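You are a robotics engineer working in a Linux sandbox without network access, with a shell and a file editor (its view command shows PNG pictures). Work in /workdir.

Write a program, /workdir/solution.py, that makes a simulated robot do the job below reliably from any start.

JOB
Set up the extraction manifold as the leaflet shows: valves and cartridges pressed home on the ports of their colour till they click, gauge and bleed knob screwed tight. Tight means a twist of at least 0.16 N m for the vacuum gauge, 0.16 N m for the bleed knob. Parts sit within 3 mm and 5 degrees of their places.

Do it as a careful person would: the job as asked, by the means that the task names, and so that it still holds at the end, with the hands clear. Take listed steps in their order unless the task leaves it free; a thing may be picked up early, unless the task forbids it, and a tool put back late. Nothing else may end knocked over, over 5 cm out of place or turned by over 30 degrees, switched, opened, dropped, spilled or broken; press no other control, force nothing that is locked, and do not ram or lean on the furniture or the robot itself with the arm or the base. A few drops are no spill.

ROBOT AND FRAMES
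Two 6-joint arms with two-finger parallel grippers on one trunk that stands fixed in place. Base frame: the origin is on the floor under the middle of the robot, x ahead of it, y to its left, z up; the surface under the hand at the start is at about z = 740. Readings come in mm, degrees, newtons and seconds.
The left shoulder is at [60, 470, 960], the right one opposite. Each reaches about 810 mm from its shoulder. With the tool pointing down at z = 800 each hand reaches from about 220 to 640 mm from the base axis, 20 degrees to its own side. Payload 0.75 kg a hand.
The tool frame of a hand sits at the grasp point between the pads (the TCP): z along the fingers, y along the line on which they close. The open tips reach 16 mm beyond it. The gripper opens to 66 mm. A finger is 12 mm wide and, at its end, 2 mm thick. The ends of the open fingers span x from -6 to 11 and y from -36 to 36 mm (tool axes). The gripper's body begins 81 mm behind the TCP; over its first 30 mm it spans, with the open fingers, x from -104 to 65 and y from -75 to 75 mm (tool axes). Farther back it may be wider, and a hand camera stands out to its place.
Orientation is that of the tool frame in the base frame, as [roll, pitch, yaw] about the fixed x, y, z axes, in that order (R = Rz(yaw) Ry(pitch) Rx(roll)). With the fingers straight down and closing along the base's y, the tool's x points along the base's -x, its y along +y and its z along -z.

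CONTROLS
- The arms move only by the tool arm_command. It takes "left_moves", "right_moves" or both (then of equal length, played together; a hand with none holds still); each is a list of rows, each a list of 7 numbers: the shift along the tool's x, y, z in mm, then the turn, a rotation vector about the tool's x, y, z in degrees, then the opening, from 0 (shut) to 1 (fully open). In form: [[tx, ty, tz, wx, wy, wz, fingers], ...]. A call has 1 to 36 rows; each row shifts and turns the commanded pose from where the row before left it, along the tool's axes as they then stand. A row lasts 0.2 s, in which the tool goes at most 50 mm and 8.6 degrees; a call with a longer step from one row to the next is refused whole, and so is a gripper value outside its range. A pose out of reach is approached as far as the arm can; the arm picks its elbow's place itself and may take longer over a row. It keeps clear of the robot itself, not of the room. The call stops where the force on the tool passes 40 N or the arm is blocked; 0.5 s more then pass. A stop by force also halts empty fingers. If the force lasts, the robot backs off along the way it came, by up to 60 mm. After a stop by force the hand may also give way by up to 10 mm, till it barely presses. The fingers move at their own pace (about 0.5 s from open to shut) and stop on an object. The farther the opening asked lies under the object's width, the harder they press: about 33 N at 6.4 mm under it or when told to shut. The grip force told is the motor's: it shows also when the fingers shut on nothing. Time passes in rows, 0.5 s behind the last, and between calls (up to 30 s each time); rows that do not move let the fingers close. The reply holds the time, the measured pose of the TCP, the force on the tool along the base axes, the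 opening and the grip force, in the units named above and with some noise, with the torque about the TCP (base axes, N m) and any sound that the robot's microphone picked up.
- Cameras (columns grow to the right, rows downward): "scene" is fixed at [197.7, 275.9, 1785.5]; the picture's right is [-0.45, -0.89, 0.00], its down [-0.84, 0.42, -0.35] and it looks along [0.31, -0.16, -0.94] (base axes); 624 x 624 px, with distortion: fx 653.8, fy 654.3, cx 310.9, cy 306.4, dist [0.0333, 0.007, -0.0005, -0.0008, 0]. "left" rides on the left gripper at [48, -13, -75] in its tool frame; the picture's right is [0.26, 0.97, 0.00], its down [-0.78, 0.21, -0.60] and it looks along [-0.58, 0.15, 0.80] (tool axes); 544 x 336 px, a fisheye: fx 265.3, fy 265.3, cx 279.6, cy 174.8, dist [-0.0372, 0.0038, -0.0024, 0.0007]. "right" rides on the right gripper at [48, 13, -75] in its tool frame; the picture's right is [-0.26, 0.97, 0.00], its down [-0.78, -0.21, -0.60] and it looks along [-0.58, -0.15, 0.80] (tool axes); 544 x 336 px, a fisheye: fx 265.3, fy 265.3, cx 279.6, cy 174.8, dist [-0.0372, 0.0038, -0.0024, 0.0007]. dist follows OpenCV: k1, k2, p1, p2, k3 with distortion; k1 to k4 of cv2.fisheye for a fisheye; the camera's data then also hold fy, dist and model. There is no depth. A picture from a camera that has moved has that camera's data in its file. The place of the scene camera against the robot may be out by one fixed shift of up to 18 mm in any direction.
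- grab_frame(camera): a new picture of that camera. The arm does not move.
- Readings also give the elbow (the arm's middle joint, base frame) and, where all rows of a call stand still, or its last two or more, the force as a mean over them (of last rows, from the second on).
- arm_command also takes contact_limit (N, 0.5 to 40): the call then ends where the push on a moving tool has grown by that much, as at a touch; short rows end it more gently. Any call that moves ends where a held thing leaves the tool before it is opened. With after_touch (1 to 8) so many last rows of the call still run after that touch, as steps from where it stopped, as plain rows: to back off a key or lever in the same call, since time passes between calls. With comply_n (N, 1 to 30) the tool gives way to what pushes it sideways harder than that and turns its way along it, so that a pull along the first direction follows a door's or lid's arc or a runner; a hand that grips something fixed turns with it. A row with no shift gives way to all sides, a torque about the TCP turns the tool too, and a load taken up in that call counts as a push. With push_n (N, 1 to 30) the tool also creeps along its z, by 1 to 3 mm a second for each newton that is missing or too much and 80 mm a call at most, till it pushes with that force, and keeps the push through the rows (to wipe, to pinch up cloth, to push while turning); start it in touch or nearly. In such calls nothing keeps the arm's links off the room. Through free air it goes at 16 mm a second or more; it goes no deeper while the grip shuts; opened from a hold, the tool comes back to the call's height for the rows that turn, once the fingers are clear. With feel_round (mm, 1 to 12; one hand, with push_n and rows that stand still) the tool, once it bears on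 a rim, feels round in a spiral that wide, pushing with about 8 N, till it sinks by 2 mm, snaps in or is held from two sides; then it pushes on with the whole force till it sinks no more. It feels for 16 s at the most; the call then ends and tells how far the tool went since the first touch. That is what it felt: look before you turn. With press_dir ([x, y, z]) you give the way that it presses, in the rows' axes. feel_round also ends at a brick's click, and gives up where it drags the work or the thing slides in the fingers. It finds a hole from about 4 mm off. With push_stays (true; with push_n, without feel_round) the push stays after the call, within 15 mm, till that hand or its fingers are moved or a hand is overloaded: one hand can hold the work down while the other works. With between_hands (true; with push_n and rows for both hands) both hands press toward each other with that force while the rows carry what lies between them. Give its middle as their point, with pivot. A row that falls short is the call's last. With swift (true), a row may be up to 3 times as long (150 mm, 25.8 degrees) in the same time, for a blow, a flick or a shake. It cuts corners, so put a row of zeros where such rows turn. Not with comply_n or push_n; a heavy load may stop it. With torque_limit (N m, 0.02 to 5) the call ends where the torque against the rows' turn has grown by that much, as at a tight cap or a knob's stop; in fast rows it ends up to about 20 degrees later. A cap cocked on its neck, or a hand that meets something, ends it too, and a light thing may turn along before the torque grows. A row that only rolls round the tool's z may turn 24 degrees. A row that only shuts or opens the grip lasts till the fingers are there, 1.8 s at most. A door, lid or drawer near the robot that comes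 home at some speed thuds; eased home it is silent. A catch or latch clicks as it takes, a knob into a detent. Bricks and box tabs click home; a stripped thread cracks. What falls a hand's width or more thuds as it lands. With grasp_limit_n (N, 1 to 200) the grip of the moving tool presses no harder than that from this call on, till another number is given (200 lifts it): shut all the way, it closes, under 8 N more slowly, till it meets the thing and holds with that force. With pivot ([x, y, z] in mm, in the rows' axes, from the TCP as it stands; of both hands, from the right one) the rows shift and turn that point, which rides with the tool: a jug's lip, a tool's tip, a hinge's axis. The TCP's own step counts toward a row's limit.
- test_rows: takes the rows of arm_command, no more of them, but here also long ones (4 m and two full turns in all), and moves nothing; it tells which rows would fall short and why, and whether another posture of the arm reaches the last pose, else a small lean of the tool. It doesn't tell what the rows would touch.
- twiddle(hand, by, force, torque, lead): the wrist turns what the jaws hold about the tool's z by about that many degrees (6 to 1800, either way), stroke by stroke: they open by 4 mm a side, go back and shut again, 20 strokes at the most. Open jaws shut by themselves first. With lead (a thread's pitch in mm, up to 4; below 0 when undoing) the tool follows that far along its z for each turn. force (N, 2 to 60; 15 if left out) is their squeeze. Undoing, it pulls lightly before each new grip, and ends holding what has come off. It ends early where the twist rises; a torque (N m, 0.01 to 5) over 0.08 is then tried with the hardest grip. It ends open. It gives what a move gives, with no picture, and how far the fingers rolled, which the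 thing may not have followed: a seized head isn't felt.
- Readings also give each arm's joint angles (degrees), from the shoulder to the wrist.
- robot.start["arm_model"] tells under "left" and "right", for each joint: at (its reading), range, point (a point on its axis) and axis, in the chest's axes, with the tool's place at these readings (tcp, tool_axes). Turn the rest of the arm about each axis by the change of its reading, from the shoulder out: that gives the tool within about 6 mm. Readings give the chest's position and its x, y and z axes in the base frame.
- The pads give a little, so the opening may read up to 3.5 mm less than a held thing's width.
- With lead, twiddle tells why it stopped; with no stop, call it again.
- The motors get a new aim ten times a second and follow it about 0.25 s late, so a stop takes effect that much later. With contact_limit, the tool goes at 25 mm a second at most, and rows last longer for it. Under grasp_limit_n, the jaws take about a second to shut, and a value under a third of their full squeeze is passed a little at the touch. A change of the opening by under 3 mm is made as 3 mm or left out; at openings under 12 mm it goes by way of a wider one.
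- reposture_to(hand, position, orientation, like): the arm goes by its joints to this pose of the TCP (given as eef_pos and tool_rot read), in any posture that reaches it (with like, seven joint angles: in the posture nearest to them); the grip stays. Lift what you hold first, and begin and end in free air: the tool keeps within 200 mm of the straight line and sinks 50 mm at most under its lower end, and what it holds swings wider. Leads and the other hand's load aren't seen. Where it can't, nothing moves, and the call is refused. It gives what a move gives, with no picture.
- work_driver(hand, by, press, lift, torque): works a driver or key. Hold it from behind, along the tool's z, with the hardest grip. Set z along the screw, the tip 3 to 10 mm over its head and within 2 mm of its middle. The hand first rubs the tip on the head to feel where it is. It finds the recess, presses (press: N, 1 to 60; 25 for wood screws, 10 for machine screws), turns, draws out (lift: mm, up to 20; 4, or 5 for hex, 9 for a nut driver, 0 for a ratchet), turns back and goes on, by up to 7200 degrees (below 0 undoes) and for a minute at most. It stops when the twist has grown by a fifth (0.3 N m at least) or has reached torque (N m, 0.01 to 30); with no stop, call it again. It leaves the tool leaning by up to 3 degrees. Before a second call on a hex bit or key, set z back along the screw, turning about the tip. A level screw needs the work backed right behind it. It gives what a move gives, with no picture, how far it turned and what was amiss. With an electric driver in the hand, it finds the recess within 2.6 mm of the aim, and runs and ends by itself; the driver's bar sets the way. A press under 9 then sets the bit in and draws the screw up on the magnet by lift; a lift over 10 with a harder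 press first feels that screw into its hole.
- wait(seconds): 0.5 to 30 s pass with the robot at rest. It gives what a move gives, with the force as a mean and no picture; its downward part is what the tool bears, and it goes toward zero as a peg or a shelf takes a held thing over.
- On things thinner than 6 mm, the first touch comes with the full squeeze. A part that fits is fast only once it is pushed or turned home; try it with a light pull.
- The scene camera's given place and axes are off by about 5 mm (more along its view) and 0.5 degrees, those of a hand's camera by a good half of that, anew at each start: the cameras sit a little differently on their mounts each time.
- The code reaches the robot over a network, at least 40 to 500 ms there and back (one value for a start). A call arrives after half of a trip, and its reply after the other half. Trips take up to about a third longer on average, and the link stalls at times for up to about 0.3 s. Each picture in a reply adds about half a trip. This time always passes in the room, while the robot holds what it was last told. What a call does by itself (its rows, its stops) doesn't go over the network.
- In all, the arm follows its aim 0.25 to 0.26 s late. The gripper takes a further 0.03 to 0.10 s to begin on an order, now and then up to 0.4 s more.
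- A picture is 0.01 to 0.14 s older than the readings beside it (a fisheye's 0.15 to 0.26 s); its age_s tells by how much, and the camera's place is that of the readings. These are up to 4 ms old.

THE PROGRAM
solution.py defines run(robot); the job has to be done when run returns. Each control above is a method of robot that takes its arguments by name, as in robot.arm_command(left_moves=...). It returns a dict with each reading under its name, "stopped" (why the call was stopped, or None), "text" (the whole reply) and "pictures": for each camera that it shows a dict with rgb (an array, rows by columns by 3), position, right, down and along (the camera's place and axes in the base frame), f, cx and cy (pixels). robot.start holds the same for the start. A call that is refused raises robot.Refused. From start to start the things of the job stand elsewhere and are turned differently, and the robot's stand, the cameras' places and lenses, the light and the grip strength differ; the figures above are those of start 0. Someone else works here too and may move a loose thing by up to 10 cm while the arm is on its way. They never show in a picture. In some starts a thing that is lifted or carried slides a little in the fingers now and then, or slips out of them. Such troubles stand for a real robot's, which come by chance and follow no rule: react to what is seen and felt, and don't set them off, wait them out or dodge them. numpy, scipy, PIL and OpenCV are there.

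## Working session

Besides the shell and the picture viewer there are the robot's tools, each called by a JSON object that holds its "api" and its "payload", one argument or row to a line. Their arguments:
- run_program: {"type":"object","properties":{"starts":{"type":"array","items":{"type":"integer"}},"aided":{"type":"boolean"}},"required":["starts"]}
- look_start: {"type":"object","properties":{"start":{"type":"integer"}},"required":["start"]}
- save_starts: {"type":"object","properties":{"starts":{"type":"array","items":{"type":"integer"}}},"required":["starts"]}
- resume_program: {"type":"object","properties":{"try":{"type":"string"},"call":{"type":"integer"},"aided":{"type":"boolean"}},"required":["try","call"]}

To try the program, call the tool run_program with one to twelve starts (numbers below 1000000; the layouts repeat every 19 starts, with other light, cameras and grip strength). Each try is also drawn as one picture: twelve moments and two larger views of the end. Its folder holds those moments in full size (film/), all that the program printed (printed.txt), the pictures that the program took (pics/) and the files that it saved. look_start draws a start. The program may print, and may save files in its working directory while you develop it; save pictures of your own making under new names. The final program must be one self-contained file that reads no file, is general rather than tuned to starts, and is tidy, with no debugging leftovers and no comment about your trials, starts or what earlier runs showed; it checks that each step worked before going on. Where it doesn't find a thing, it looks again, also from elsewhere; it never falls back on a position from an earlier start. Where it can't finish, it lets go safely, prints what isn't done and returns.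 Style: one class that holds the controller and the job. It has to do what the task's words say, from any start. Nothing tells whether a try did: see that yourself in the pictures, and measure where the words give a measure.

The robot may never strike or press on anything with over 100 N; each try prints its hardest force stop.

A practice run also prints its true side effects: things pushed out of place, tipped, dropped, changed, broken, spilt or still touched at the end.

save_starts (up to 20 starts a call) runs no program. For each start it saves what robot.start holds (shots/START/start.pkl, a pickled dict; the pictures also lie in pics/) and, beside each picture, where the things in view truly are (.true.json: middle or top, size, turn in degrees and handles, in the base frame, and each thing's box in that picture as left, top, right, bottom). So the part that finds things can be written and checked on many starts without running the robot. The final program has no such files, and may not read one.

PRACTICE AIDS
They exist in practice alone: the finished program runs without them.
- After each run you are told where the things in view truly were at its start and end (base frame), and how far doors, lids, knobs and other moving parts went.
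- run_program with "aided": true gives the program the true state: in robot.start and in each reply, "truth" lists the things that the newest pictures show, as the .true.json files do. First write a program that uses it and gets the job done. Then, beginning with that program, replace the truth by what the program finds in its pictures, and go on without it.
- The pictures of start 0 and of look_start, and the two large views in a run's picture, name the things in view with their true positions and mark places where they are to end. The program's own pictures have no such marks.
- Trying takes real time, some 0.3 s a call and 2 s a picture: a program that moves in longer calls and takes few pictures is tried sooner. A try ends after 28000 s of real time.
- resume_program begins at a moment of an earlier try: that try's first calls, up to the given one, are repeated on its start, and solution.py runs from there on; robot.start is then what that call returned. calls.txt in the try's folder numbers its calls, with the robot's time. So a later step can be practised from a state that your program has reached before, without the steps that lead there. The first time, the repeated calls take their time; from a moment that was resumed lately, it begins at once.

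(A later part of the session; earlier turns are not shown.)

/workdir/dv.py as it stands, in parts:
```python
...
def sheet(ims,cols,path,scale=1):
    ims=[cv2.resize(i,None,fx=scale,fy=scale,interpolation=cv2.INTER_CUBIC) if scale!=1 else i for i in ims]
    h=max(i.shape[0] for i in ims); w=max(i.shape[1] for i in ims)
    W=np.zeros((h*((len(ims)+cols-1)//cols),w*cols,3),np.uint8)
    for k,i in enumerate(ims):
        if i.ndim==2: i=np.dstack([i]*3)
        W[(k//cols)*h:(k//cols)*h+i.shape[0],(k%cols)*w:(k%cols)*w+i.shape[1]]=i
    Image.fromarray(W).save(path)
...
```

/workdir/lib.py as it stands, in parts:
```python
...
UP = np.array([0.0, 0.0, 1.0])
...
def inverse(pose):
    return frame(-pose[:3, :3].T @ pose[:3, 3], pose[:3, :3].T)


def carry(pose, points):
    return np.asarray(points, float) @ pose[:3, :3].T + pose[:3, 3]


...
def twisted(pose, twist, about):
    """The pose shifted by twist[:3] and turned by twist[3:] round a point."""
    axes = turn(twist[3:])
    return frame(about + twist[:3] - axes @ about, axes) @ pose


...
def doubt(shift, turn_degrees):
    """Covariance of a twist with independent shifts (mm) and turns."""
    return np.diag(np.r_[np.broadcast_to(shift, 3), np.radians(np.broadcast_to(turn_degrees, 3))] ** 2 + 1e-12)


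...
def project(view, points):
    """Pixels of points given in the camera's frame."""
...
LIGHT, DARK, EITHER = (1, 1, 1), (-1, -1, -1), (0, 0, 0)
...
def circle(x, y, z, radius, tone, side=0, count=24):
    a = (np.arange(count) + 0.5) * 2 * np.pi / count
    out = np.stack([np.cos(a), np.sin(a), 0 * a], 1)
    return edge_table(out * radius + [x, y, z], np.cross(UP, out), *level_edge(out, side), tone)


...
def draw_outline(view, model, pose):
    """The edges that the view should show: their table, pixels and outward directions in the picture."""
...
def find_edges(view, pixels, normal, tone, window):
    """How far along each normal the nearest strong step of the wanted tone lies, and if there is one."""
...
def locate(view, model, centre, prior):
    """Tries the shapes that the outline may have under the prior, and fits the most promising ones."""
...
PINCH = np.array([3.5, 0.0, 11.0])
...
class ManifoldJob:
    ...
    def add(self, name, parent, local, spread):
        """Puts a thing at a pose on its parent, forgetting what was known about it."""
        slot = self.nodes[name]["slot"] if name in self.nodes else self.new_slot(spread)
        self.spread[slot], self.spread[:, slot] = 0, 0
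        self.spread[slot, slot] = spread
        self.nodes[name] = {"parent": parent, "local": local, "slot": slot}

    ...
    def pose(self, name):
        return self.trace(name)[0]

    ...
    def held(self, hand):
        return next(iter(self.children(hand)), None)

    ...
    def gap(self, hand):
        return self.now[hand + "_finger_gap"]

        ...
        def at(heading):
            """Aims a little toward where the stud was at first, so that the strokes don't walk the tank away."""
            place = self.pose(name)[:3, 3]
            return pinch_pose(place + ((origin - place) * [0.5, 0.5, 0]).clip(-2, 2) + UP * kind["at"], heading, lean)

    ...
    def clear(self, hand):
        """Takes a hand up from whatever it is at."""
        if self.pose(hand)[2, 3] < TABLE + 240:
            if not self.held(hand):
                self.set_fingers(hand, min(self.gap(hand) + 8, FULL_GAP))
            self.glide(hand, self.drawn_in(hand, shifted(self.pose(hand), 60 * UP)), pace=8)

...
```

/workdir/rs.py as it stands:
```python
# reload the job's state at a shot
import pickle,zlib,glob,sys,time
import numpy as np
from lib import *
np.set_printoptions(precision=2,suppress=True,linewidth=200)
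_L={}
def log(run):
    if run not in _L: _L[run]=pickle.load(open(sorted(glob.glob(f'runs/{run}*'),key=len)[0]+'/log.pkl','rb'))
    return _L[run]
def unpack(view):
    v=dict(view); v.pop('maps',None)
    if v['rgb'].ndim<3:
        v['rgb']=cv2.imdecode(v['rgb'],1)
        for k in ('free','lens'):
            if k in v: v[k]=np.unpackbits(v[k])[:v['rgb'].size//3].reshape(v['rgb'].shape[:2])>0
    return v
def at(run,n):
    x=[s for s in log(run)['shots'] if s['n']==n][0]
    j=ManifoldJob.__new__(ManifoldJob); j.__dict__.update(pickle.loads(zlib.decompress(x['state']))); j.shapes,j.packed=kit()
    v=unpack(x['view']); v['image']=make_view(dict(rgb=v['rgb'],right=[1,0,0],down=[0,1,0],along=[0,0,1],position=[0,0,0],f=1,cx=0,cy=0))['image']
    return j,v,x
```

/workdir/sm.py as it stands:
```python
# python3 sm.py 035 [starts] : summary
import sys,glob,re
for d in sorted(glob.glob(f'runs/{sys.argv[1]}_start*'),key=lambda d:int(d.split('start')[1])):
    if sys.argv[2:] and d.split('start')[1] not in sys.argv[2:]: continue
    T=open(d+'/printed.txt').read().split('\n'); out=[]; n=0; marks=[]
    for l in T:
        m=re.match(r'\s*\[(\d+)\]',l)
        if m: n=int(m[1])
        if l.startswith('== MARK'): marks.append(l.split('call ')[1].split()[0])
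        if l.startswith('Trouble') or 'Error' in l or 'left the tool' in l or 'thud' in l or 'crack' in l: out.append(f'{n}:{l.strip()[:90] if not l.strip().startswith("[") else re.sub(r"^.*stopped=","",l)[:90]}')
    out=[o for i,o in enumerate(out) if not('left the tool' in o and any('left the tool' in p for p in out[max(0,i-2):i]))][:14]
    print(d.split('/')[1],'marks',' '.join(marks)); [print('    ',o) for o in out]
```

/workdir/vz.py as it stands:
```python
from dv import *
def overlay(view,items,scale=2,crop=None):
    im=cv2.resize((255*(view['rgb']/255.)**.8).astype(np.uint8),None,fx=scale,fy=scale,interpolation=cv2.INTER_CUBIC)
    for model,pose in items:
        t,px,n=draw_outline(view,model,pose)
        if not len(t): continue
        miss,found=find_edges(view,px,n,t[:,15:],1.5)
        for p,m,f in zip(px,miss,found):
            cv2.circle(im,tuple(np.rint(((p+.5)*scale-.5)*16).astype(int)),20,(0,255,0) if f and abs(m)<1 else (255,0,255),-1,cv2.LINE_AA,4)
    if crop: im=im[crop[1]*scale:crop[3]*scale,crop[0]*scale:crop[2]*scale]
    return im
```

```bash
cd /workdir && cat pr.py; python3 sm.py 040; for s in 2 4 8 15; do echo "--- $s"; python3 pr.py 040_start$s 26 100 | cut -c1-190 | sed "s/'higher.*'lean'/lean/; s/'spare.*'from'/from/" | head -24; done
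```

```text
# python3 pr.py run a b [all] : printed lines between calls
import sys,re,glob
d=sorted(glob.glob(f'runs/{sys.argv[1]}*'),key=len)[0]; a,b=int(sys.argv[2]),int(sys.argv[3]); n=0; pat=sys.argv[4] if sys.argv[4:] else None
for l in open(d+'/printed.txt'):
    m=re.match(r'\s*\[(\d+)\]',l)
    if m: n=int(m[1])
    if a<=n<=b and l.strip() and (pat is None or re.search(pat,l)):
        l=re.sub(r'\.0(?=[\], ])','',l.strip()); l=re.sub(r' +',' ',l).replace('[ ','[').replace(' ]',']').replace('[0. 0. 0.] [0. 0. 0.]','').replace('-0. ','0 ').replace('-0.]','0]').replace(' 0. ',' 0 ').replace('the commanded pose is now the measured one','').replace('est-true','e-t')
        print(l[:175])
040_start2 marks 13 32 63 63
     40:Trouble: the gauge is not where it was.
     48:Trouble: the right arm was stopped on its way.
     53:Trouble: the right arm was stopped on its way.
     58:Trouble: the right arm was stopped on its way.
     63:Trouble: the right arm was stopped on its way.
040_start4 marks 13 32 46 46
     41:Trouble: the gauge is not where it was.
     46:Trouble: the gauge is out of reach.
     46:Trouble: the gauge is out of reach.
     46:Trouble: the gauge is out of reach.
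     46:Trouble: the gauge is out of reach.
040_start8 marks 13 32 67 67
     41:Trouble: the gauge is not where it was.
     49:Trouble: the gauge is not where it was.
     57:Trouble: the right arm was stopped on its way.
     62:Trouble: the right arm was stopped on its way.
     67:Trouble: the right arm was stopped on its way.
040_start10 marks 14 33 90 90
     41:Trouble: the gauge is not where it was.
040_start13 marks 13 32 94 94
     40:Trouble: the gauge is not where it was.
040_start15 marks 13 29
     29:stopped in row 6 (right hand): the held thing left the tool; the commanded pose is now the
040_start16 marks 13 33 93 93
     41:Trouble: the gauge is not where it was.
--- 2
[26] right gauge: ok 0.80/53/s0 0.80/53/s0 [0.1 0 -0.1] [0. 0 -0.1] true [575, -219, 773] yaw -96 tilt 0 z [756, 790] e-t [2.2 1.2 0.5]
tilt toward 151.1571575956178 [627.3 -209.6 746.]
true [611, -214, 758] yaw -117 tilt 50 z [724, 792] e-t [46.3 34.4 -1.5]
== MARK pushed call 32 t=91.8
plan gauge {'at': 23, lean: 36, from: 25, 'to': 40, 'ease': 7, 'score': 11.1}
[34] right tank: ok 0.97/176/s3 [4.9 3.5 3.4] [0.8 0.4 -1.6]
[36] right tank: ok 0.89/118/s0 0.89/119/s0 [0. 0.3 -0.1] [0 0 -0.1]
[38] right tank: ok 0.87/90/s1 0.86/89/s1 [-0.3 -0.6 0.4] [-0.1 0 0.]
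[40] right gauge: FAIL 0.11/10/s0 0.10/9/s0  true [611, -214, 758] yaw -117 tilt 50 z [724, 792] e-t [46.3 34.4 -1.5]
Trouble: the gauge is not where it was.
[45] scene gauge: ok 0.82/74/s0 [0.1 -0.5 -0.1] [0 -0.2 -1.]
plan gauge {'at': 23, lean: 40, from: 247.6, 'to': 0, 'ease': 4.3, 'score': 7.6
[46] t=132.3 stopped=None ['right hand out of reach, approached as far as the arm can: row 23 (row 23: joint 6 at its end (1 is at the shoulder); short by 4 mm and 1 degrees)'
[47] t=133.8 stopped=None ['right hand out of reach, approached as far as the arm can: row 4 (row 4: joint 6 at its end (1 is at the shoulder); short by 5 mm and 1 degrees)']
[48] t=135.7 stopped=None ['right hand out of reach, approached as far as the arm can: row 6 (row 6: joint 6 at its end (1 is at the shoulder); short by 4 mm and 1 degrees)']
Trouble: the right arm was stopped on its way.
[50] t=138.7 stopped=None ['right hand out of reach, approached as far as the arm can: row 7 (row 7: joint 6 at its end (1 is at the shoulder); short by 9 mm and 1 degrees)']
plan gauge {'at': 23, lean: 40, from: 247.6, 'to': 0, 'ease': 4.3, 'score': 7.6
[51] t=143 stopped=None ['right hand out of reach, approached as far as the arm can: row 3 (row 3: joint 6 at its end (1 is at the shoulder); short by 9 mm and 2 degrees)']
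[52] t=144.5 stopped=None ['right hand out of reach, approached as far as the arm can: row 4 (row 4: joint 6 at its end (1 is at the shoulder); short by 5 mm and 1 degrees)']
[53] t=146.5 stopped=None ['right hand out of reach, approached as far as the arm can: row 6 (row 6: joint 6 at its end (1 is at the shoulder); short by 4 mm and 1 degrees)']
Trouble: the right arm was stopped on its way.
[55] t=149.2 stopped=None ['right hand out of reach, approached as far as the arm can: row 6 (row 6: joint 6 at its end (1 is at the shoulder); short by 9 mm and 1 degrees)']
plan gauge {'at': 23, lean: 40, from: 247.6, 'to': 0, 'ease': 4.3, 'score': 7.6
--- 4
[26] right gauge: ok 0.75/50/s0 0.76/51/s0 [0. 0.1 0.] [0.1 0 -0.1] true [663, -217, 771] yaw -114 tilt 0 z [754, 787] e-t [-2.6 4.4 -0.4]
tilt toward 260.20268480088265 [657.4 -235.1 746.]
true [657, -267, 762] yaw 165 tilt 90 z [732, 792] e-t [30.4 61.9 -5.5]
== MARK pushed call 32 t=92.4
plan gauge {'at': 23, lean: 40, from: 30, 'to': 50, 'ease': 6.9, 'score': 10.4}
[35] right tank: ok 0.95/160/s1 0.95/161/s1 [-1.1 0.7 0.2] [-0.1 -0.1 0.2]
[37] right tank: ok 0.83/116/s1 0.84/115/s0 [-0.2 0.3 -0.1] [-0.1 0 -0.1]
[39] right tank: ok 0.85/93/s1 0.85/93/s1 [-0.7 -0.4 0.5] [0. 0 0.2]
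[41] right gauge: FAIL 0.10/9/s0 0.10/9/s0  true [657, -267, 762] yaw 165 tilt 90 z [732, 792] e-t [30.4 61.9 -5.5]
Trouble: the gauge is not where it was.
[46] scene gauge: ok 0.86/76/s0 [0 -0.5 -0.2] [0.1 0.6 0.4]
Trouble: the gauge is out of reach.
Trouble: the gauge is out of reach.
Trouble: the gauge is out of reach.
Trouble: the gauge is out of reach.
RESULT False true [657, -267, 762] yaw 165 tilt 90 z [732, 792] e-t [230.5 101.3 -4.]
== MARK fetched call 46 t=127.6
== MARK end call 46 t=127.6
--- 8
[26] right gauge: ok 0.77/50/s0 0.71/46/s1 [0.1 0 -0.1] [0 -0.1 0] true [599, -236, 774] yaw -98 tilt 0 z [758, 791] e-t [-4.6 0 1.]
tilt toward 187.9227195887117 [685.6 -178.5 746.]
true [677, -181, 758] yaw -125 tilt 50 z [724, 792] e-t [38.6 32.5 -1.5]
== MARK pushed call 32 t=93.6
plan gauge {'at': 23, lean: 56, from: 45, 'to': 60, 'ease': 4.9, 'score': 7.0}
[35] right tank: ok 0.92/218/s1 0.91/217/s0 [0.2 -0.1 -0.6] [-0.1 0.4 -0.6]
[37] right tank: ok 0.56/54/s3 0.73/71/s6 [-0.2 -1.1 1.5] [-0.1 0.1 -0.4]
[39] right tank: ok 0.69/69/s1 0.73/84/s1 [1.1 0.8 -0.1] [0.1 0 -0.2]
[41] right gauge: FAIL 0.49/42/s16 0.51/43/s15  true [677, -181, 758] yaw -125 tilt 50 z [724, 792] e-t [38.6 32.5 -1.5]
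Trouble: the gauge is not where it was.
[46] scene gauge: ok 0.83/82/s0 [-0.7 0.4 0.1] [0.1 0 2.]
plan gauge {'at': 23, lean: 16, from: -69.7, 'to': 25, 'ease': 3.2, 'score': 8.
[49] right gauge: FAIL 0.45/40/s1 0.48/43/s1  true [677, -181, 758] yaw -125 tilt 50 z [724, 792] e-t [-10.5 10.6 0.1]
Trouble: the gauge is not where it was.
[54] scene gauge: ok 0.82/79/s0 [0.1 -0.8 0.1] [0. -0.3 -2.3]
plan gauge {'at': 23, lean: 16, from: 245.8, 'to': 25, 'ease': 3.8, 'score': 9.
[55] t=167.4 stopped=None ['right hand out of reach, approached as far as the arm can: row 26 (row 26: joint 6 at its end (1 is at the shoulder); short by 23 mm and 5 degrees)
[56] t=169.1 stopped=None ['right hand out of reach, approached as far as the arm can: row 5 (row 5: joint 6 at its end (1 is at the shoulder); short by 7 mm and 2 degrees)']
[57] t=171.2 stopped=None ['right hand out of reach, approached as far as the arm can: row 7 (row 7: joint 6 at its end (1 is at the shoulder); short by 5 mm and 1 degrees)']
Trouble: the right arm was stopped on its way.
[59] t=174.1 stopped=None ['right hand out of reach, approached as far as the arm can: row 7 (row 7: joint 6 at its end (1 is at the shoulder); short by 9 mm and 1 degrees)']
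plan gauge {'at': 23, lean: 16, from: 245.8, 'to': 25, 'ease': 3.8, 'score': 9.
[60] t=178.1 stopped=None ['right hand out of reach, approached as far as the arm can: row 3 (row 3: joint 6 at its end (1 is at the shoulder); short by 7 mm and 2 degrees)']
[61] t=179.6 stopped=None ['right hand out of reach, approached as far as the arm can: row 4 (row 4: joint 6 at its end (1 is at the shoulder); short by 5 mm and 1 degrees)']
--- 15
[26] right gauge: ok 0.93/62/s1 0.94/63/s0 [-0.1 -0.1 0.3] [0.1 -0.1 0.1] true [581, -171, 757] yaw -121 tilt 0 z [740, 773] e-t [-1.3 1.3 -0.7]
[28] right gauge: ok 0.87/58/s0 0.88/59/s0 [-0.1 0 0.1] [0.1 -0.1 0.] true [580, -171, 774] yaw -121 tilt 0 z [757, 790] e-t [-1.2 0.7 -0.3]
tilt toward 18.20066730469383 [524.4 -325.3 746.]
[29] t=84 stopped=stopped in row 6 (right hand): the held thing left the tool;  []
j.travel(h,backed_off(g,60)); j.glide(h,g,pace=6); j.set_fingers(h,60); j.add('gauge',None,frame(q+[30,30,-6]),doubt([5,5,.3],[.1,.1,4])); j.withdraw(h)
~~~~~~~~^^^^^^^^^^^^^^^^^^^^
File "solution.py", line 1111, in travel
if not self.glide(hand, *self.route(hand, goal), pace=pace, **options):
~~~~~~~~~~^^^^^^^^^^^^^^^^^^^^^^^^^^^^^^^^^^^^^^^^^^^^^^^^^^^^^
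File "solution.py", line 1029, in glide
return self.follow(hand, poses if opening is None else [opening, *poses], **options)
~~~~~~~~~~~^^^^^^^^^^^^^^^^^^^^^^^^^^^^^^^^^^^^^^^^^^^^^^^^^^^^^^^^^^^^^^^^^^
File "solution.py", line 1014, in follow
stopped = self.send(hand, aims + [None, None, joints - sag][:3 if relax else 1], **options)
File "solution.py", line 993, in send
raise Trouble(f"the {name} slipped out of the fingers")
<run_path>.Trouble: the gauge slipped out of the fingers
== MARK end call 29 t=84.0
```

```bash
cd /workdir && python3 - <<'EOF'
import rs,numpy as np
np.set_printoptions(precision=1,suppress=True,linewidth=200)
for run,ns in (('040_start2',(46,47)),('040_start8',(48,55,56)),('040_start15',(27,29))):
  for n,k,kw,r in rs.log(run)['calls']:
    if n in ns and k=='arm_command':
        t=[t for t in r.get('truth') or [] if 'gauge' in t['name']]
        print(run,n,len(kw['right_moves']),r['right_eef_pos'],r['right_tool_rot'],r['right_joint angles'],r['right_finger_gap'],t and (t[0]['centre'],t[0]['tilt']))
EOF
python3 pr.py 040_start15 13 28 plan; python3 show.py 040_start4 46 s=1.5 crop=200,0,624,330 c=1; cp v/a.png v/b.png;  python3 show.py 040_start8 49 s=1.5 c=1; python3 - <<'EOF'
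import cv2,numpy as np
a,b=cv2.imread('/workdir/v/b.png'),cv2.imread('/workdir/v/a.png'); h=max(len(a),len(b))
cv2.imwrite('/workdir/v/a.png',np.hstack([np.pad(x,((0,h-len(x)),(0,0),(0,0))) for x in (a,b)]))
EOF
```

```text
040_start2 46 36 [466.4, -329.7, 924.0] [-166.7, -9.6, 9.3] [13.2, 11.8, 0.0, 103.0, 15.3, 55.7, 175.2] 66.0 ([611.0, -214.0, 758.0], 50)
040_start2 47 26 [471.5, -326.1, 918.4] [-166.3, -9.4, 8.9] [13.4, 13.4, 0.0, 102.0, 15.8, 55.3, 175.3] 66.0 ([611.0, -214.0, 758.0], 50)
040_start8 48 3 [625.3, -222.0, 871.6] [160.6, -30.2, 86.9] [17.6, 40.7, 0.0, 71.6, 29.8, 41.3, 97.8] 65.9 ([677.0, -181.0, 758.0], 50)
040_start8 55 36 [511.3, -279.7, 921.9] [-168.8, -31.0, 11.5] [20.2, 12.6, 0.0, 107.3, 13.9, 28.6, 175.3] 65.9 ([677.0, -181.0, 758.0], 50)
040_start8 56 24 [519.7, -273.4, 913.9] [-167.9, -30.9, 10.3] [20.5, 15.0, 0.0, 105.6, 14.6, 27.8, 175.7] 65.9 ([677.0, -181.0, 758.0], 50)
040_start15 27 8 [583.1, -173.9, 793.1] [178.1, 16.4, -151.7] [28.9, 50.6, 0.0, 62.9, 2.3, 50.2, -1.0] 42.3 ([580.0, -171.0, 774.0], 0)
040_start15 29 24 [573.9, -177.7, 885.8] [177.9, 16.1, -151.4] [28.9, 41.5, 0.0, 61.5, 2.4, 60.9, -0.9] 0.0 ([591.0, -253.0, 756.0], 180)
plan gauge {'at': 23, 'higher': 10, 'width': 44, 'weight': 0.6, 'lean': 16, 'spare': 9, 'hover': 14, 'entry': 4.5, 'push': 5, 'from': 30, 'to': 30, 'ease': 7, 'score': 12.7}
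```

View /workdir/v/a.png

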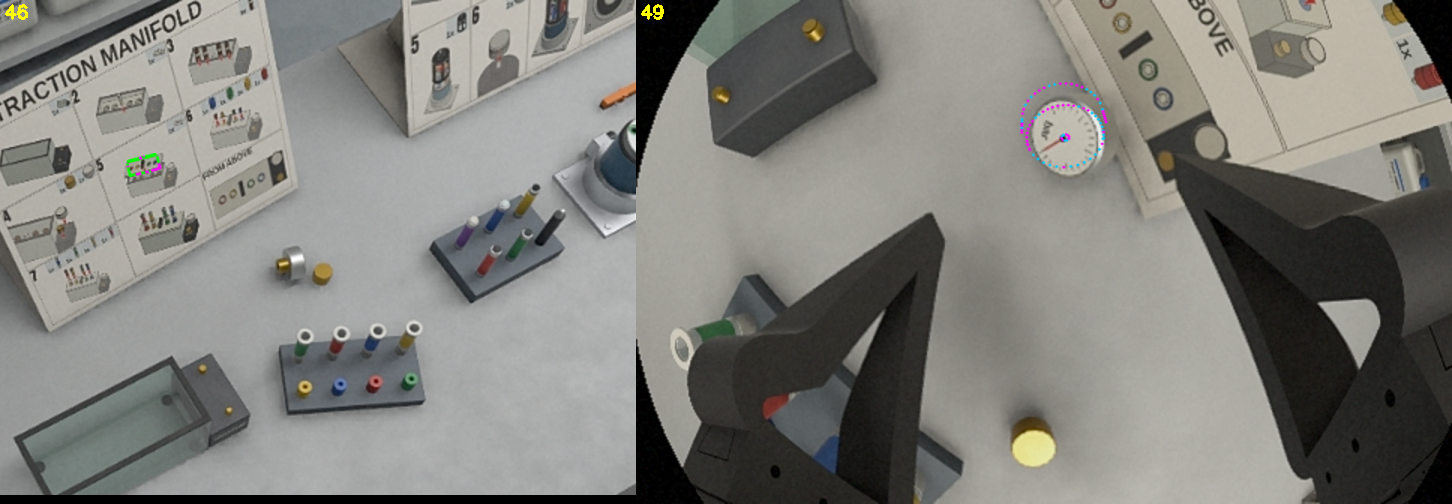

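```bash
cd /workdir && python3 - <<'EOF'
import rs,numpy as np
from lib import *
np.set_printoptions(precision=1,suppress=True,linewidth=200)
for run,n in (('040_start15',28),('040_start2',26),('040_start8',26)):
    j,v,x=rs.at(run,n); l=j.nodes['gauge']['local']; print(run,'pinch in gauge',carry(inverse(l),PINCH),'tool z',inverse(l)[:3,2],j.gap('right'),j.now['right_grasp_force'])
for n,k,kw,r in rs.log('040_start15')['calls']:
    if n==29: print(r['text']); print(np.array(kw['right_moves'])[:9])
    if n in(25,27): print(r['time'],r['right_finger_gap'],r['right_grasp_force'])
EOF
python3 show.py 040_start15 24 26 28 s=1 c=3 raw=1; grep -c "left the tool" runs/03[4-9]*/printed.txt | grep -v ':0'
```

```text
040_start15 pinch in gauge [ 0.5  0.4 23.1] tool z [ 0.2  0.1 -1. ] 42.3 32.6
040_start2 pinch in gauge [ 0.2 -0.  22.3] tool z [ 0.2  0.1 -1. ] 42.4 32.9
040_start8 pinch in gauge [ 0.3  0.1 20.5] tool z [ 0.2  0.1 -1. ] 42.2 32.7
77.9 42.3 33.3
81.0 42.3 32.6
time: 84.0
left_eef_pos: [128.1, 656.6, 1024.4]
left_tool_rot: [-179.3, -0.6, -110.0]
left_contact_force: [-0.4, 0.7, -0.6]
left_wrist_torque: [0.01, -0.02, -0.01]
left_finger_gap: 30.0
left_grasp_force: 0.1
left_joint angles: [-70.7, -29.9, 0.0, 124.8, 0.7, 85.7, -0.8]
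left_elbow: [27.8, 378.0, 1250.0]
right_eef_pos: [573.9, -177.7, 885.8]
right_tool_rot: [177.9, 16.1, -151.4]
right_contact_force: [1.9, 2.3, 0.4]
right_wrist_torque: [-0.04, 0.14, -0.02]
right_finger_gap: 0.0
right_grasp_force: 23.3
right_joint angles: [28.9, 41.5, 0.0, 61.5, 2.4, 60.9, -0.9]
right_elbow: [273.1, -352.0, 1145.2]
right joints allow a turn about the tool's z of: [170.0, -170.0]
chest position: [0.1, -0.1, 960.0]
chest axes: [[1.0, 0.0, 0.0], [0.0, 1.0, 0.0], [0.0, 0.0, 1.0]]
stopped in row 6 (right hand): the held thing left the tool; the commanded pose is now the measured one
[[ -1.9   0.4  -7.4  -0.   -0.3  -0.    0. ]
 [ -1.9   0.5 -10.6  -0.    0.   -0.    0. ]
 [ -3.6   1.1 -20.5  -0.1   0.   -0.1   0. ]
 [ -9.5   1.5 -29.6  -0.1  -0.7  -0.2   0. ]
 [ -4.8   1.3 -26.3  -0.1   0.   -0.1   0. ]
 [ -3.7   0.9 -20.5  -0.1   0.   -0.1   0. ]
 [ -1.9   0.4 -10.6  -0.    0.   -0.    0. ]
 [ 10.4  -7.    2.9  -1.1   2.   -0.5   0. ]
 [ 11.6  -9.8  -1.   -2.    2.4  -1.    0. ]]
runs/035_start1/printed.txt:105
runs/035_start8/printed.txt:97
runs/037_start8/printed.txt:1
```

View /workdir/v/a.png

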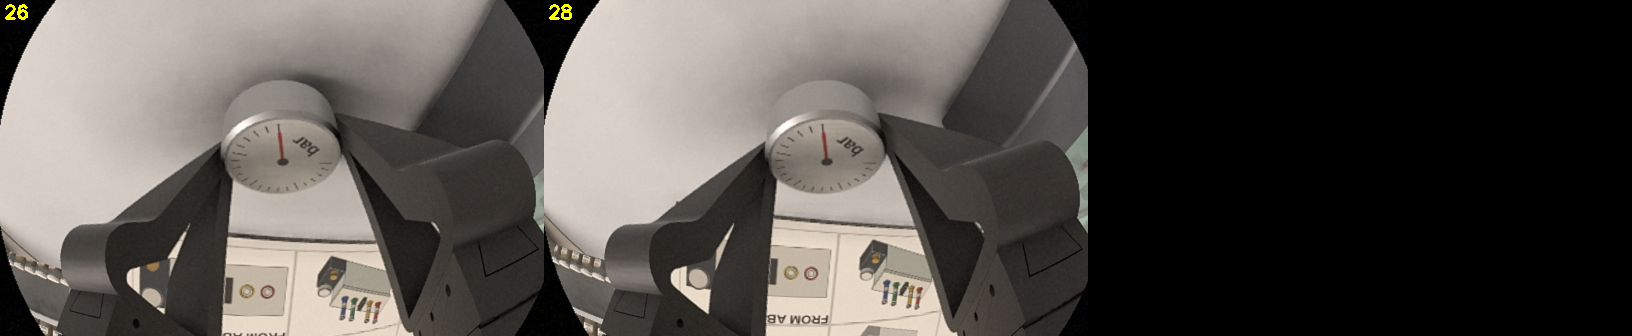

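```bash
cd /workdir && cat > t69.py <<'EOF'
# in-hand changes between successive looks while carried freely
import rs,sys,glob,numpy as np,pickle,zlib
from lib import *
np.set_printoptions(precision=1,suppress=True,linewidth=200)
for d in sorted(glob.glob('runs/0*_start*')):
    run=d.split('/')[1]
    if run[:3] not in sys.argv[1:]: continue
    try: L=rs.log(run)
    except Exception: continue
    last={}; out=[]
    for x in L['shots']:
        hand=x['view']['camera'].split()[0]
        if hand=='scene': continue
        st=pickle.loads(zlib.decompress(x['state'])); held=[n for n,v in st['nodes'].items() if v['parent']==hand and 'camera' not in n]
        it=[i for i in x['items'] if held and i[0]==held[0] and i[3]]
        if not held: last.pop(hand,None)
        if not it: continue
        p=st['nodes'][hand+' camera']['local']@it[0][2]
        if hand in last and last[hand][0]==held[0]:
            k=last[hand][2]+1; q=last[hand][1]; a=carry(p@inverse(q),PINCH)-PINCH; ang=np.degrees(np.arccos(min(p[:3,2]@q[:3,2],1)))
            if k in(2,3) and (np.linalg.norm(a)>1.0 or ang>2.5): out.append(f"{x['n']}:{held[0]} t={st['now']['time']:.0f} k{k} {a} {ang:.0f}")
        else: k=0
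        last[hand]=(held[0],p,k)
    print(run,' | '.join(out)); rs._L.clear()
EOF
python3 t69.py 035 038 039 040 | awk 'NF>1' | cut -c1-400
```

```text
035_start1 37:rack t=96 k2 [ 1.1 -0.   2.7] 0 | 204:vial 4 t=376 k2 [ 0.6 -0.   2.1] 2
035_start3 172:vial 1 t=320 k2 [-0.3  0.1  1.2] 1 | 174:vial 1 t=323 k3 [-0.4  0.1  1. ] 1
038_start13 619:red valve t=1653 k2 [-0.4 -0.   0.6] 3
038_start16 491:red valve t=1346 k3 [-0.  -0.1  0.1] 3
038_start31 178:vial 4 t=386 k2 [ 0.7 -0.   2.3] 1 | 312:gauge t=830 k2 [ 0.2  0.  -0.1] 3
038_start39 700:yellow cartridge t=1785 k2 [ 1.2 -0.   1.4] 1 | 866:blue cartridge t=2169 k3 [0.8 0.1 0.8] 0
```

```bash
cd /workdir && cat > t70.py <<'EOF'
import rs,sys,numpy as np,time
from lib import *
exec(open('vz.py').read())
from dv import *
j,v,x=rs.at('040_start8',49); p=j.pose('gauge'); print(p[:3,3],p[:3,2],np.degrees(np.arctan2(p[1,2],p[0,2])))
cam=j.pose('right camera'); print('eye in gauge',carry(inverse(p),cam[:3,3]))
v['pose']=cam; m=j.shapes['gauge']; ims=[]
for d in range(-40,41,20):
    g=twisted(p,np.r_[0,0,0,0,0,np.radians(d)],carry(p,UP*20))
    f=locate(v,m,g,doubt([12,12,5],[2,2,8])); q=f['pose']; print(d,round(f['share'],2),f['count'],q[:3,3],q[:3,2],np.degrees(np.arctan2(q[1,2],q[0,2])))
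    im=cv2.resize(v['rgb'],None,fx=4,fy=4,interpolation=cv2.INTER_CUBIC); t,px,n=draw_outline(v,m,q); miss,found=find_edges(v,px,n,t[:,15:],1.5)
    for a,b,c in zip(px,miss,found): cv2.circle(im,tuple(np.rint((a+.5)*4-.5).astype(int)),2,(0,255,0) if c and abs(b)<1 else (255,0,255),-1)
    ims.append(im[180:520,980:1320])
sheet(ims,5,'v/a.png')
EOF
python3 t70.py; for s in 10 13 16; do python3 pr.py 040_start$s 44 75 'gauge' | cut -c1-170| sed "s/'higher.*'lean'/lean/; s/'spare.*'from'/from/" | head -14; echo; done
```

```text
[ 671.95 -158.93  747.53] [-0.33 -0.69  0.64] -115.32737625803533
eye in gauge [-28.92 113.35 198.59]
-40 0.92 82 [ 686.4  -177.15  747.88] [-0.77 -0.1   0.63] -172.7373915154417
-20 0.6 54 [ 683.83 -168.62  748.  ] [-0.65 -0.41  0.64] -147.86444711038445
0 0.55 49 [ 676.23 -164.41  748.28] [-0.3  -0.71  0.64] -112.77118634155856
20 0.53 47 [ 670.96 -161.53  746.21] [-0.12 -0.76  0.64] -98.9604404406099
40 0.55 49 [ 659.67 -161.41  742.49] [ 0.2  -0.74  0.64] -74.57545788877846
[46] scene gauge: ok 0.85/75/s0 [1.9 -2.3 -0.1] [-0.2 0.2 5.]
plan gauge {'at': 23, lean: 40, from: -113.3, 'to': 45, 'ease': 6.9, 'scor
[48] right gauge: ok 0.92/80/s0 0.92/80/s0 [1. -0.8 -0.3] [-0.1 0.1 1.8]
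[50] right gauge: ok 0.95/82/s1 0.95/82/s0 [-0.4 -0.5 -0.2] [-0.1 0.1 -0.3]
[52] right gauge: ok 0.93/78/s1 0.93/78/s0 [0.3 -0.2 0.] [0.1 0.1 -0.1]
[54] right gauge: ok 0.84/67/s1 0.84/66/s1 [-0.2 -0.2 -0.4] [0 0 -0.2]
[56] right gauge: ok 0.83/55/s0 0.83/55/s0 [-0.3 -0.1 0.2] [0.1 -0.1 0] true [559, -322, 758] yaw -158 tilt 51 z [728, 789] e-t [-9.6 5.6 -0.1]
[58] right gauge: ok 0.74/49/s0 0.85/56/s0 [0.1 -0.1 -0.2] [0.1 -0.5 0.3] true [559, -322, 778] yaw -158 tilt 51 z [747, 808] e-t [-8.7 5.9 -0.5]
[68] right gauge: ok 1.00/87/s1 [0.2 -1.4 -0.7] [-0.4 0 0]
plan gauge {'at': 23, lean: 28, from: -123, 'to': 45, 'ease': 6.7, 'score'

[45] scene gauge: ok 0.98/86/s0 [0.2 0.6 0] [-0.2 -0.4 -1.5]
plan gauge {'at': 23, lean: 48, from: -67.8, 'to': 55, 'ease': 4.7, 'score
[48] right gauge: ok 0.90/78/s1 0.89/77/s1 [0.6 -2.2 -0.5] [0 0.6 0.6]
[50] right gauge: ok 0.92/78/s2 0.92/78/s1 [0.2 -0.3 0.4] [0.3 0.6 0.7]
[52] right gauge: ok 0.88/73/s0 0.88/73/s0 [-0.1 0.1 -0.1] [0. 0.1 0]
[54] right gauge: ok 0.95/79/s1 0.96/80/s0 [0.4 0.2 0.] [0 0.1 0]
[57] right gauge: ok 0.91/60/s2 0.89/59/s0 [-0.4 0.1 -0.2] [0. 0 0] true [595, -222, 758] yaw -118 tilt 51 z [728, 788] e-t [3.1 5.5 -0.1]
[59] right gauge: ok 0.85/56/s0 0.85/56/s0 [0 0 -0.1] [0 -0.1 0] true [575, -230, 776] yaw -119 tilt 51 z [745, 807] e-t [3.1 5.6 0]
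[69] right gauge: ok 1.00/87/s0 [0. 0.2 0.4] [-0.4 0.6 0.]
plan gauge {'at': 23, lean: 32, from: -57.7, 'to': 45, 'ease': 6.2, 'score

[46] scene gauge: ok 0.94/83/s0 [-0.1 0 0.] [-0.5 0 0.3]
plan gauge {'at': 23, lean: 16, from: -66.4, 'to': 20, 'ease': 5.3, 'score
[48] right gauge: ok 0.94/84/s1 0.94/84/s1 [2.2 -2.2 -0.5] [0.1 0 0.1]
[50] right gauge: ok 0.95/83/s1 0.95/83/s0 [0.1 -0.1 0] [0.4 0 0.3]
[52] right gauge: ok 0.81/70/s0 0.80/69/s0 [0.1 0.1 0.1] [0.2 0 -0.1]
[54] right gauge: ok 0.30/23/s0 0.62/50/s2 [2.1 0.5 -0.1] [0.1 0.1 0]
[62] right gauge: ok 0.30/21/s2 0.66/46/s10 [1. 0.9 0.7] [1.9 -1. 3.9] true [545, -342, 758] yaw -17 tilt 51 z [724, 792] e-t [-3. -0.7 0.1]
[64] right gauge: ok 0.68/46/s1 0.80/56/s2 [-0.4 -0.1 -0.2] [-0.6 0.2 2.] true [539, -338, 765] yaw -17 tilt 51 z [731, 800] e-t [-2.7 -0.7 0.6]
[74] right gauge: ok 0.71/64/s1 0.76/68/s1 [-1.2 -0.7 -0.2] [-0.3 -1.1 -0.3]
plan gauge {'at': 23, lean: 28, from: -40.3, 'to': 45, 'ease': 6.4, 'score
```

View /workdir/v/a.png

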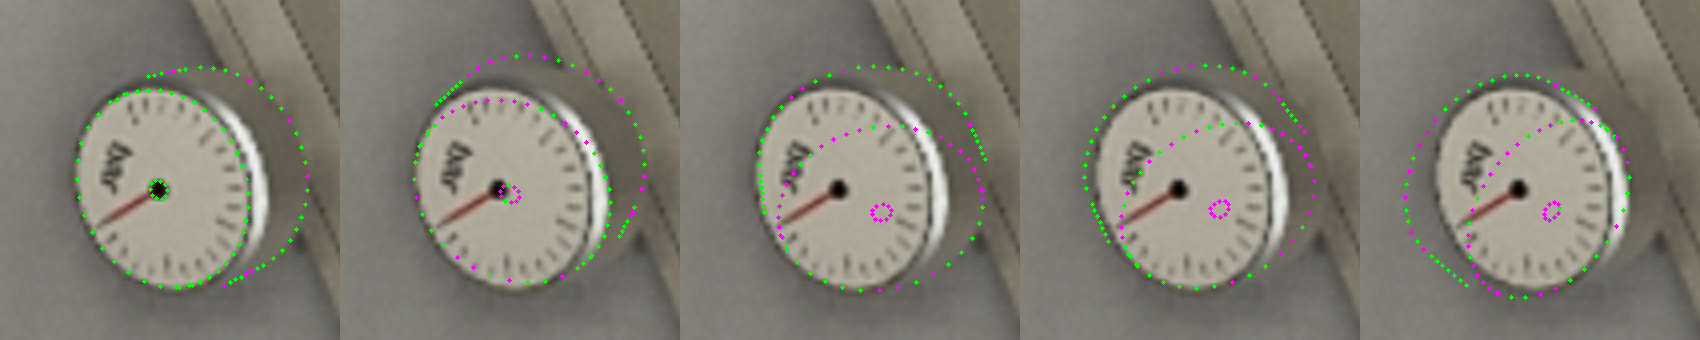

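```bash
cd /workdir && python3 - <<'EOF'
import rs,glob,numpy as np,cv2,pickle,zlib
from lib import *
from dv import *
exec(open('vz.py').read())
C=[]
for run in ['040_start13','040_start10','040_start8','040_start4','039_start4','039_start13','038_start13','038_start15','038_start18']:
    for x in rs.log(run)['shots']:
        for it in x['items']:
            if it[0]=='gauge' and it[3] and 'scene' not in x['view']['camera']:
                e=inverse(it[2])[:3,3]; C.append((np.degrees(np.arctan2(np.hypot(*e[:2]),e[2]-14)),run,x['n'],it[2]))
C.sort(key=lambda c:-c[0]); ims=[]; seen=set()
for a,run,n,p in C:
    if run in seen or len(ims)>4: continue
    seen.add(run); x=[s for s in rs.log(run)['shots'] if s['n']==n][0]; v=rs.unpack(x['view']); print(run,n,a)
    im=cv2.resize((255*(v['rgb']/255.)**.7).astype(np.uint8),None,fx=4,fy=4,interpolation=cv2.INTER_CUBIC)
    for z in (0,14.45):
        for u in project(v,carry(p,circle(0,0,z,9.9,DARK)[:,:3])): cv2.circle(im,tuple(np.rint((u+.5)*4-.5).astype(int)),2,(0,255,0),-1)
    c=np.rint(project(v,carry(p,UP*10))*4).astype(int); im=np.pad(im,((200,200),(200,200),(0,0))); ims.append(im[c[1]:c[1]+400,c[0]:c[0]+400])
sheet(ims,5,'v/a.png')
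EOF
```

```text
040_start13 57 70.43997592525017
038_start15 332 64.38075163436542
038_start13 368 63.90179713556926
040_start10 54 62.668806352433926
038_start18 331 62.55483215232937
```

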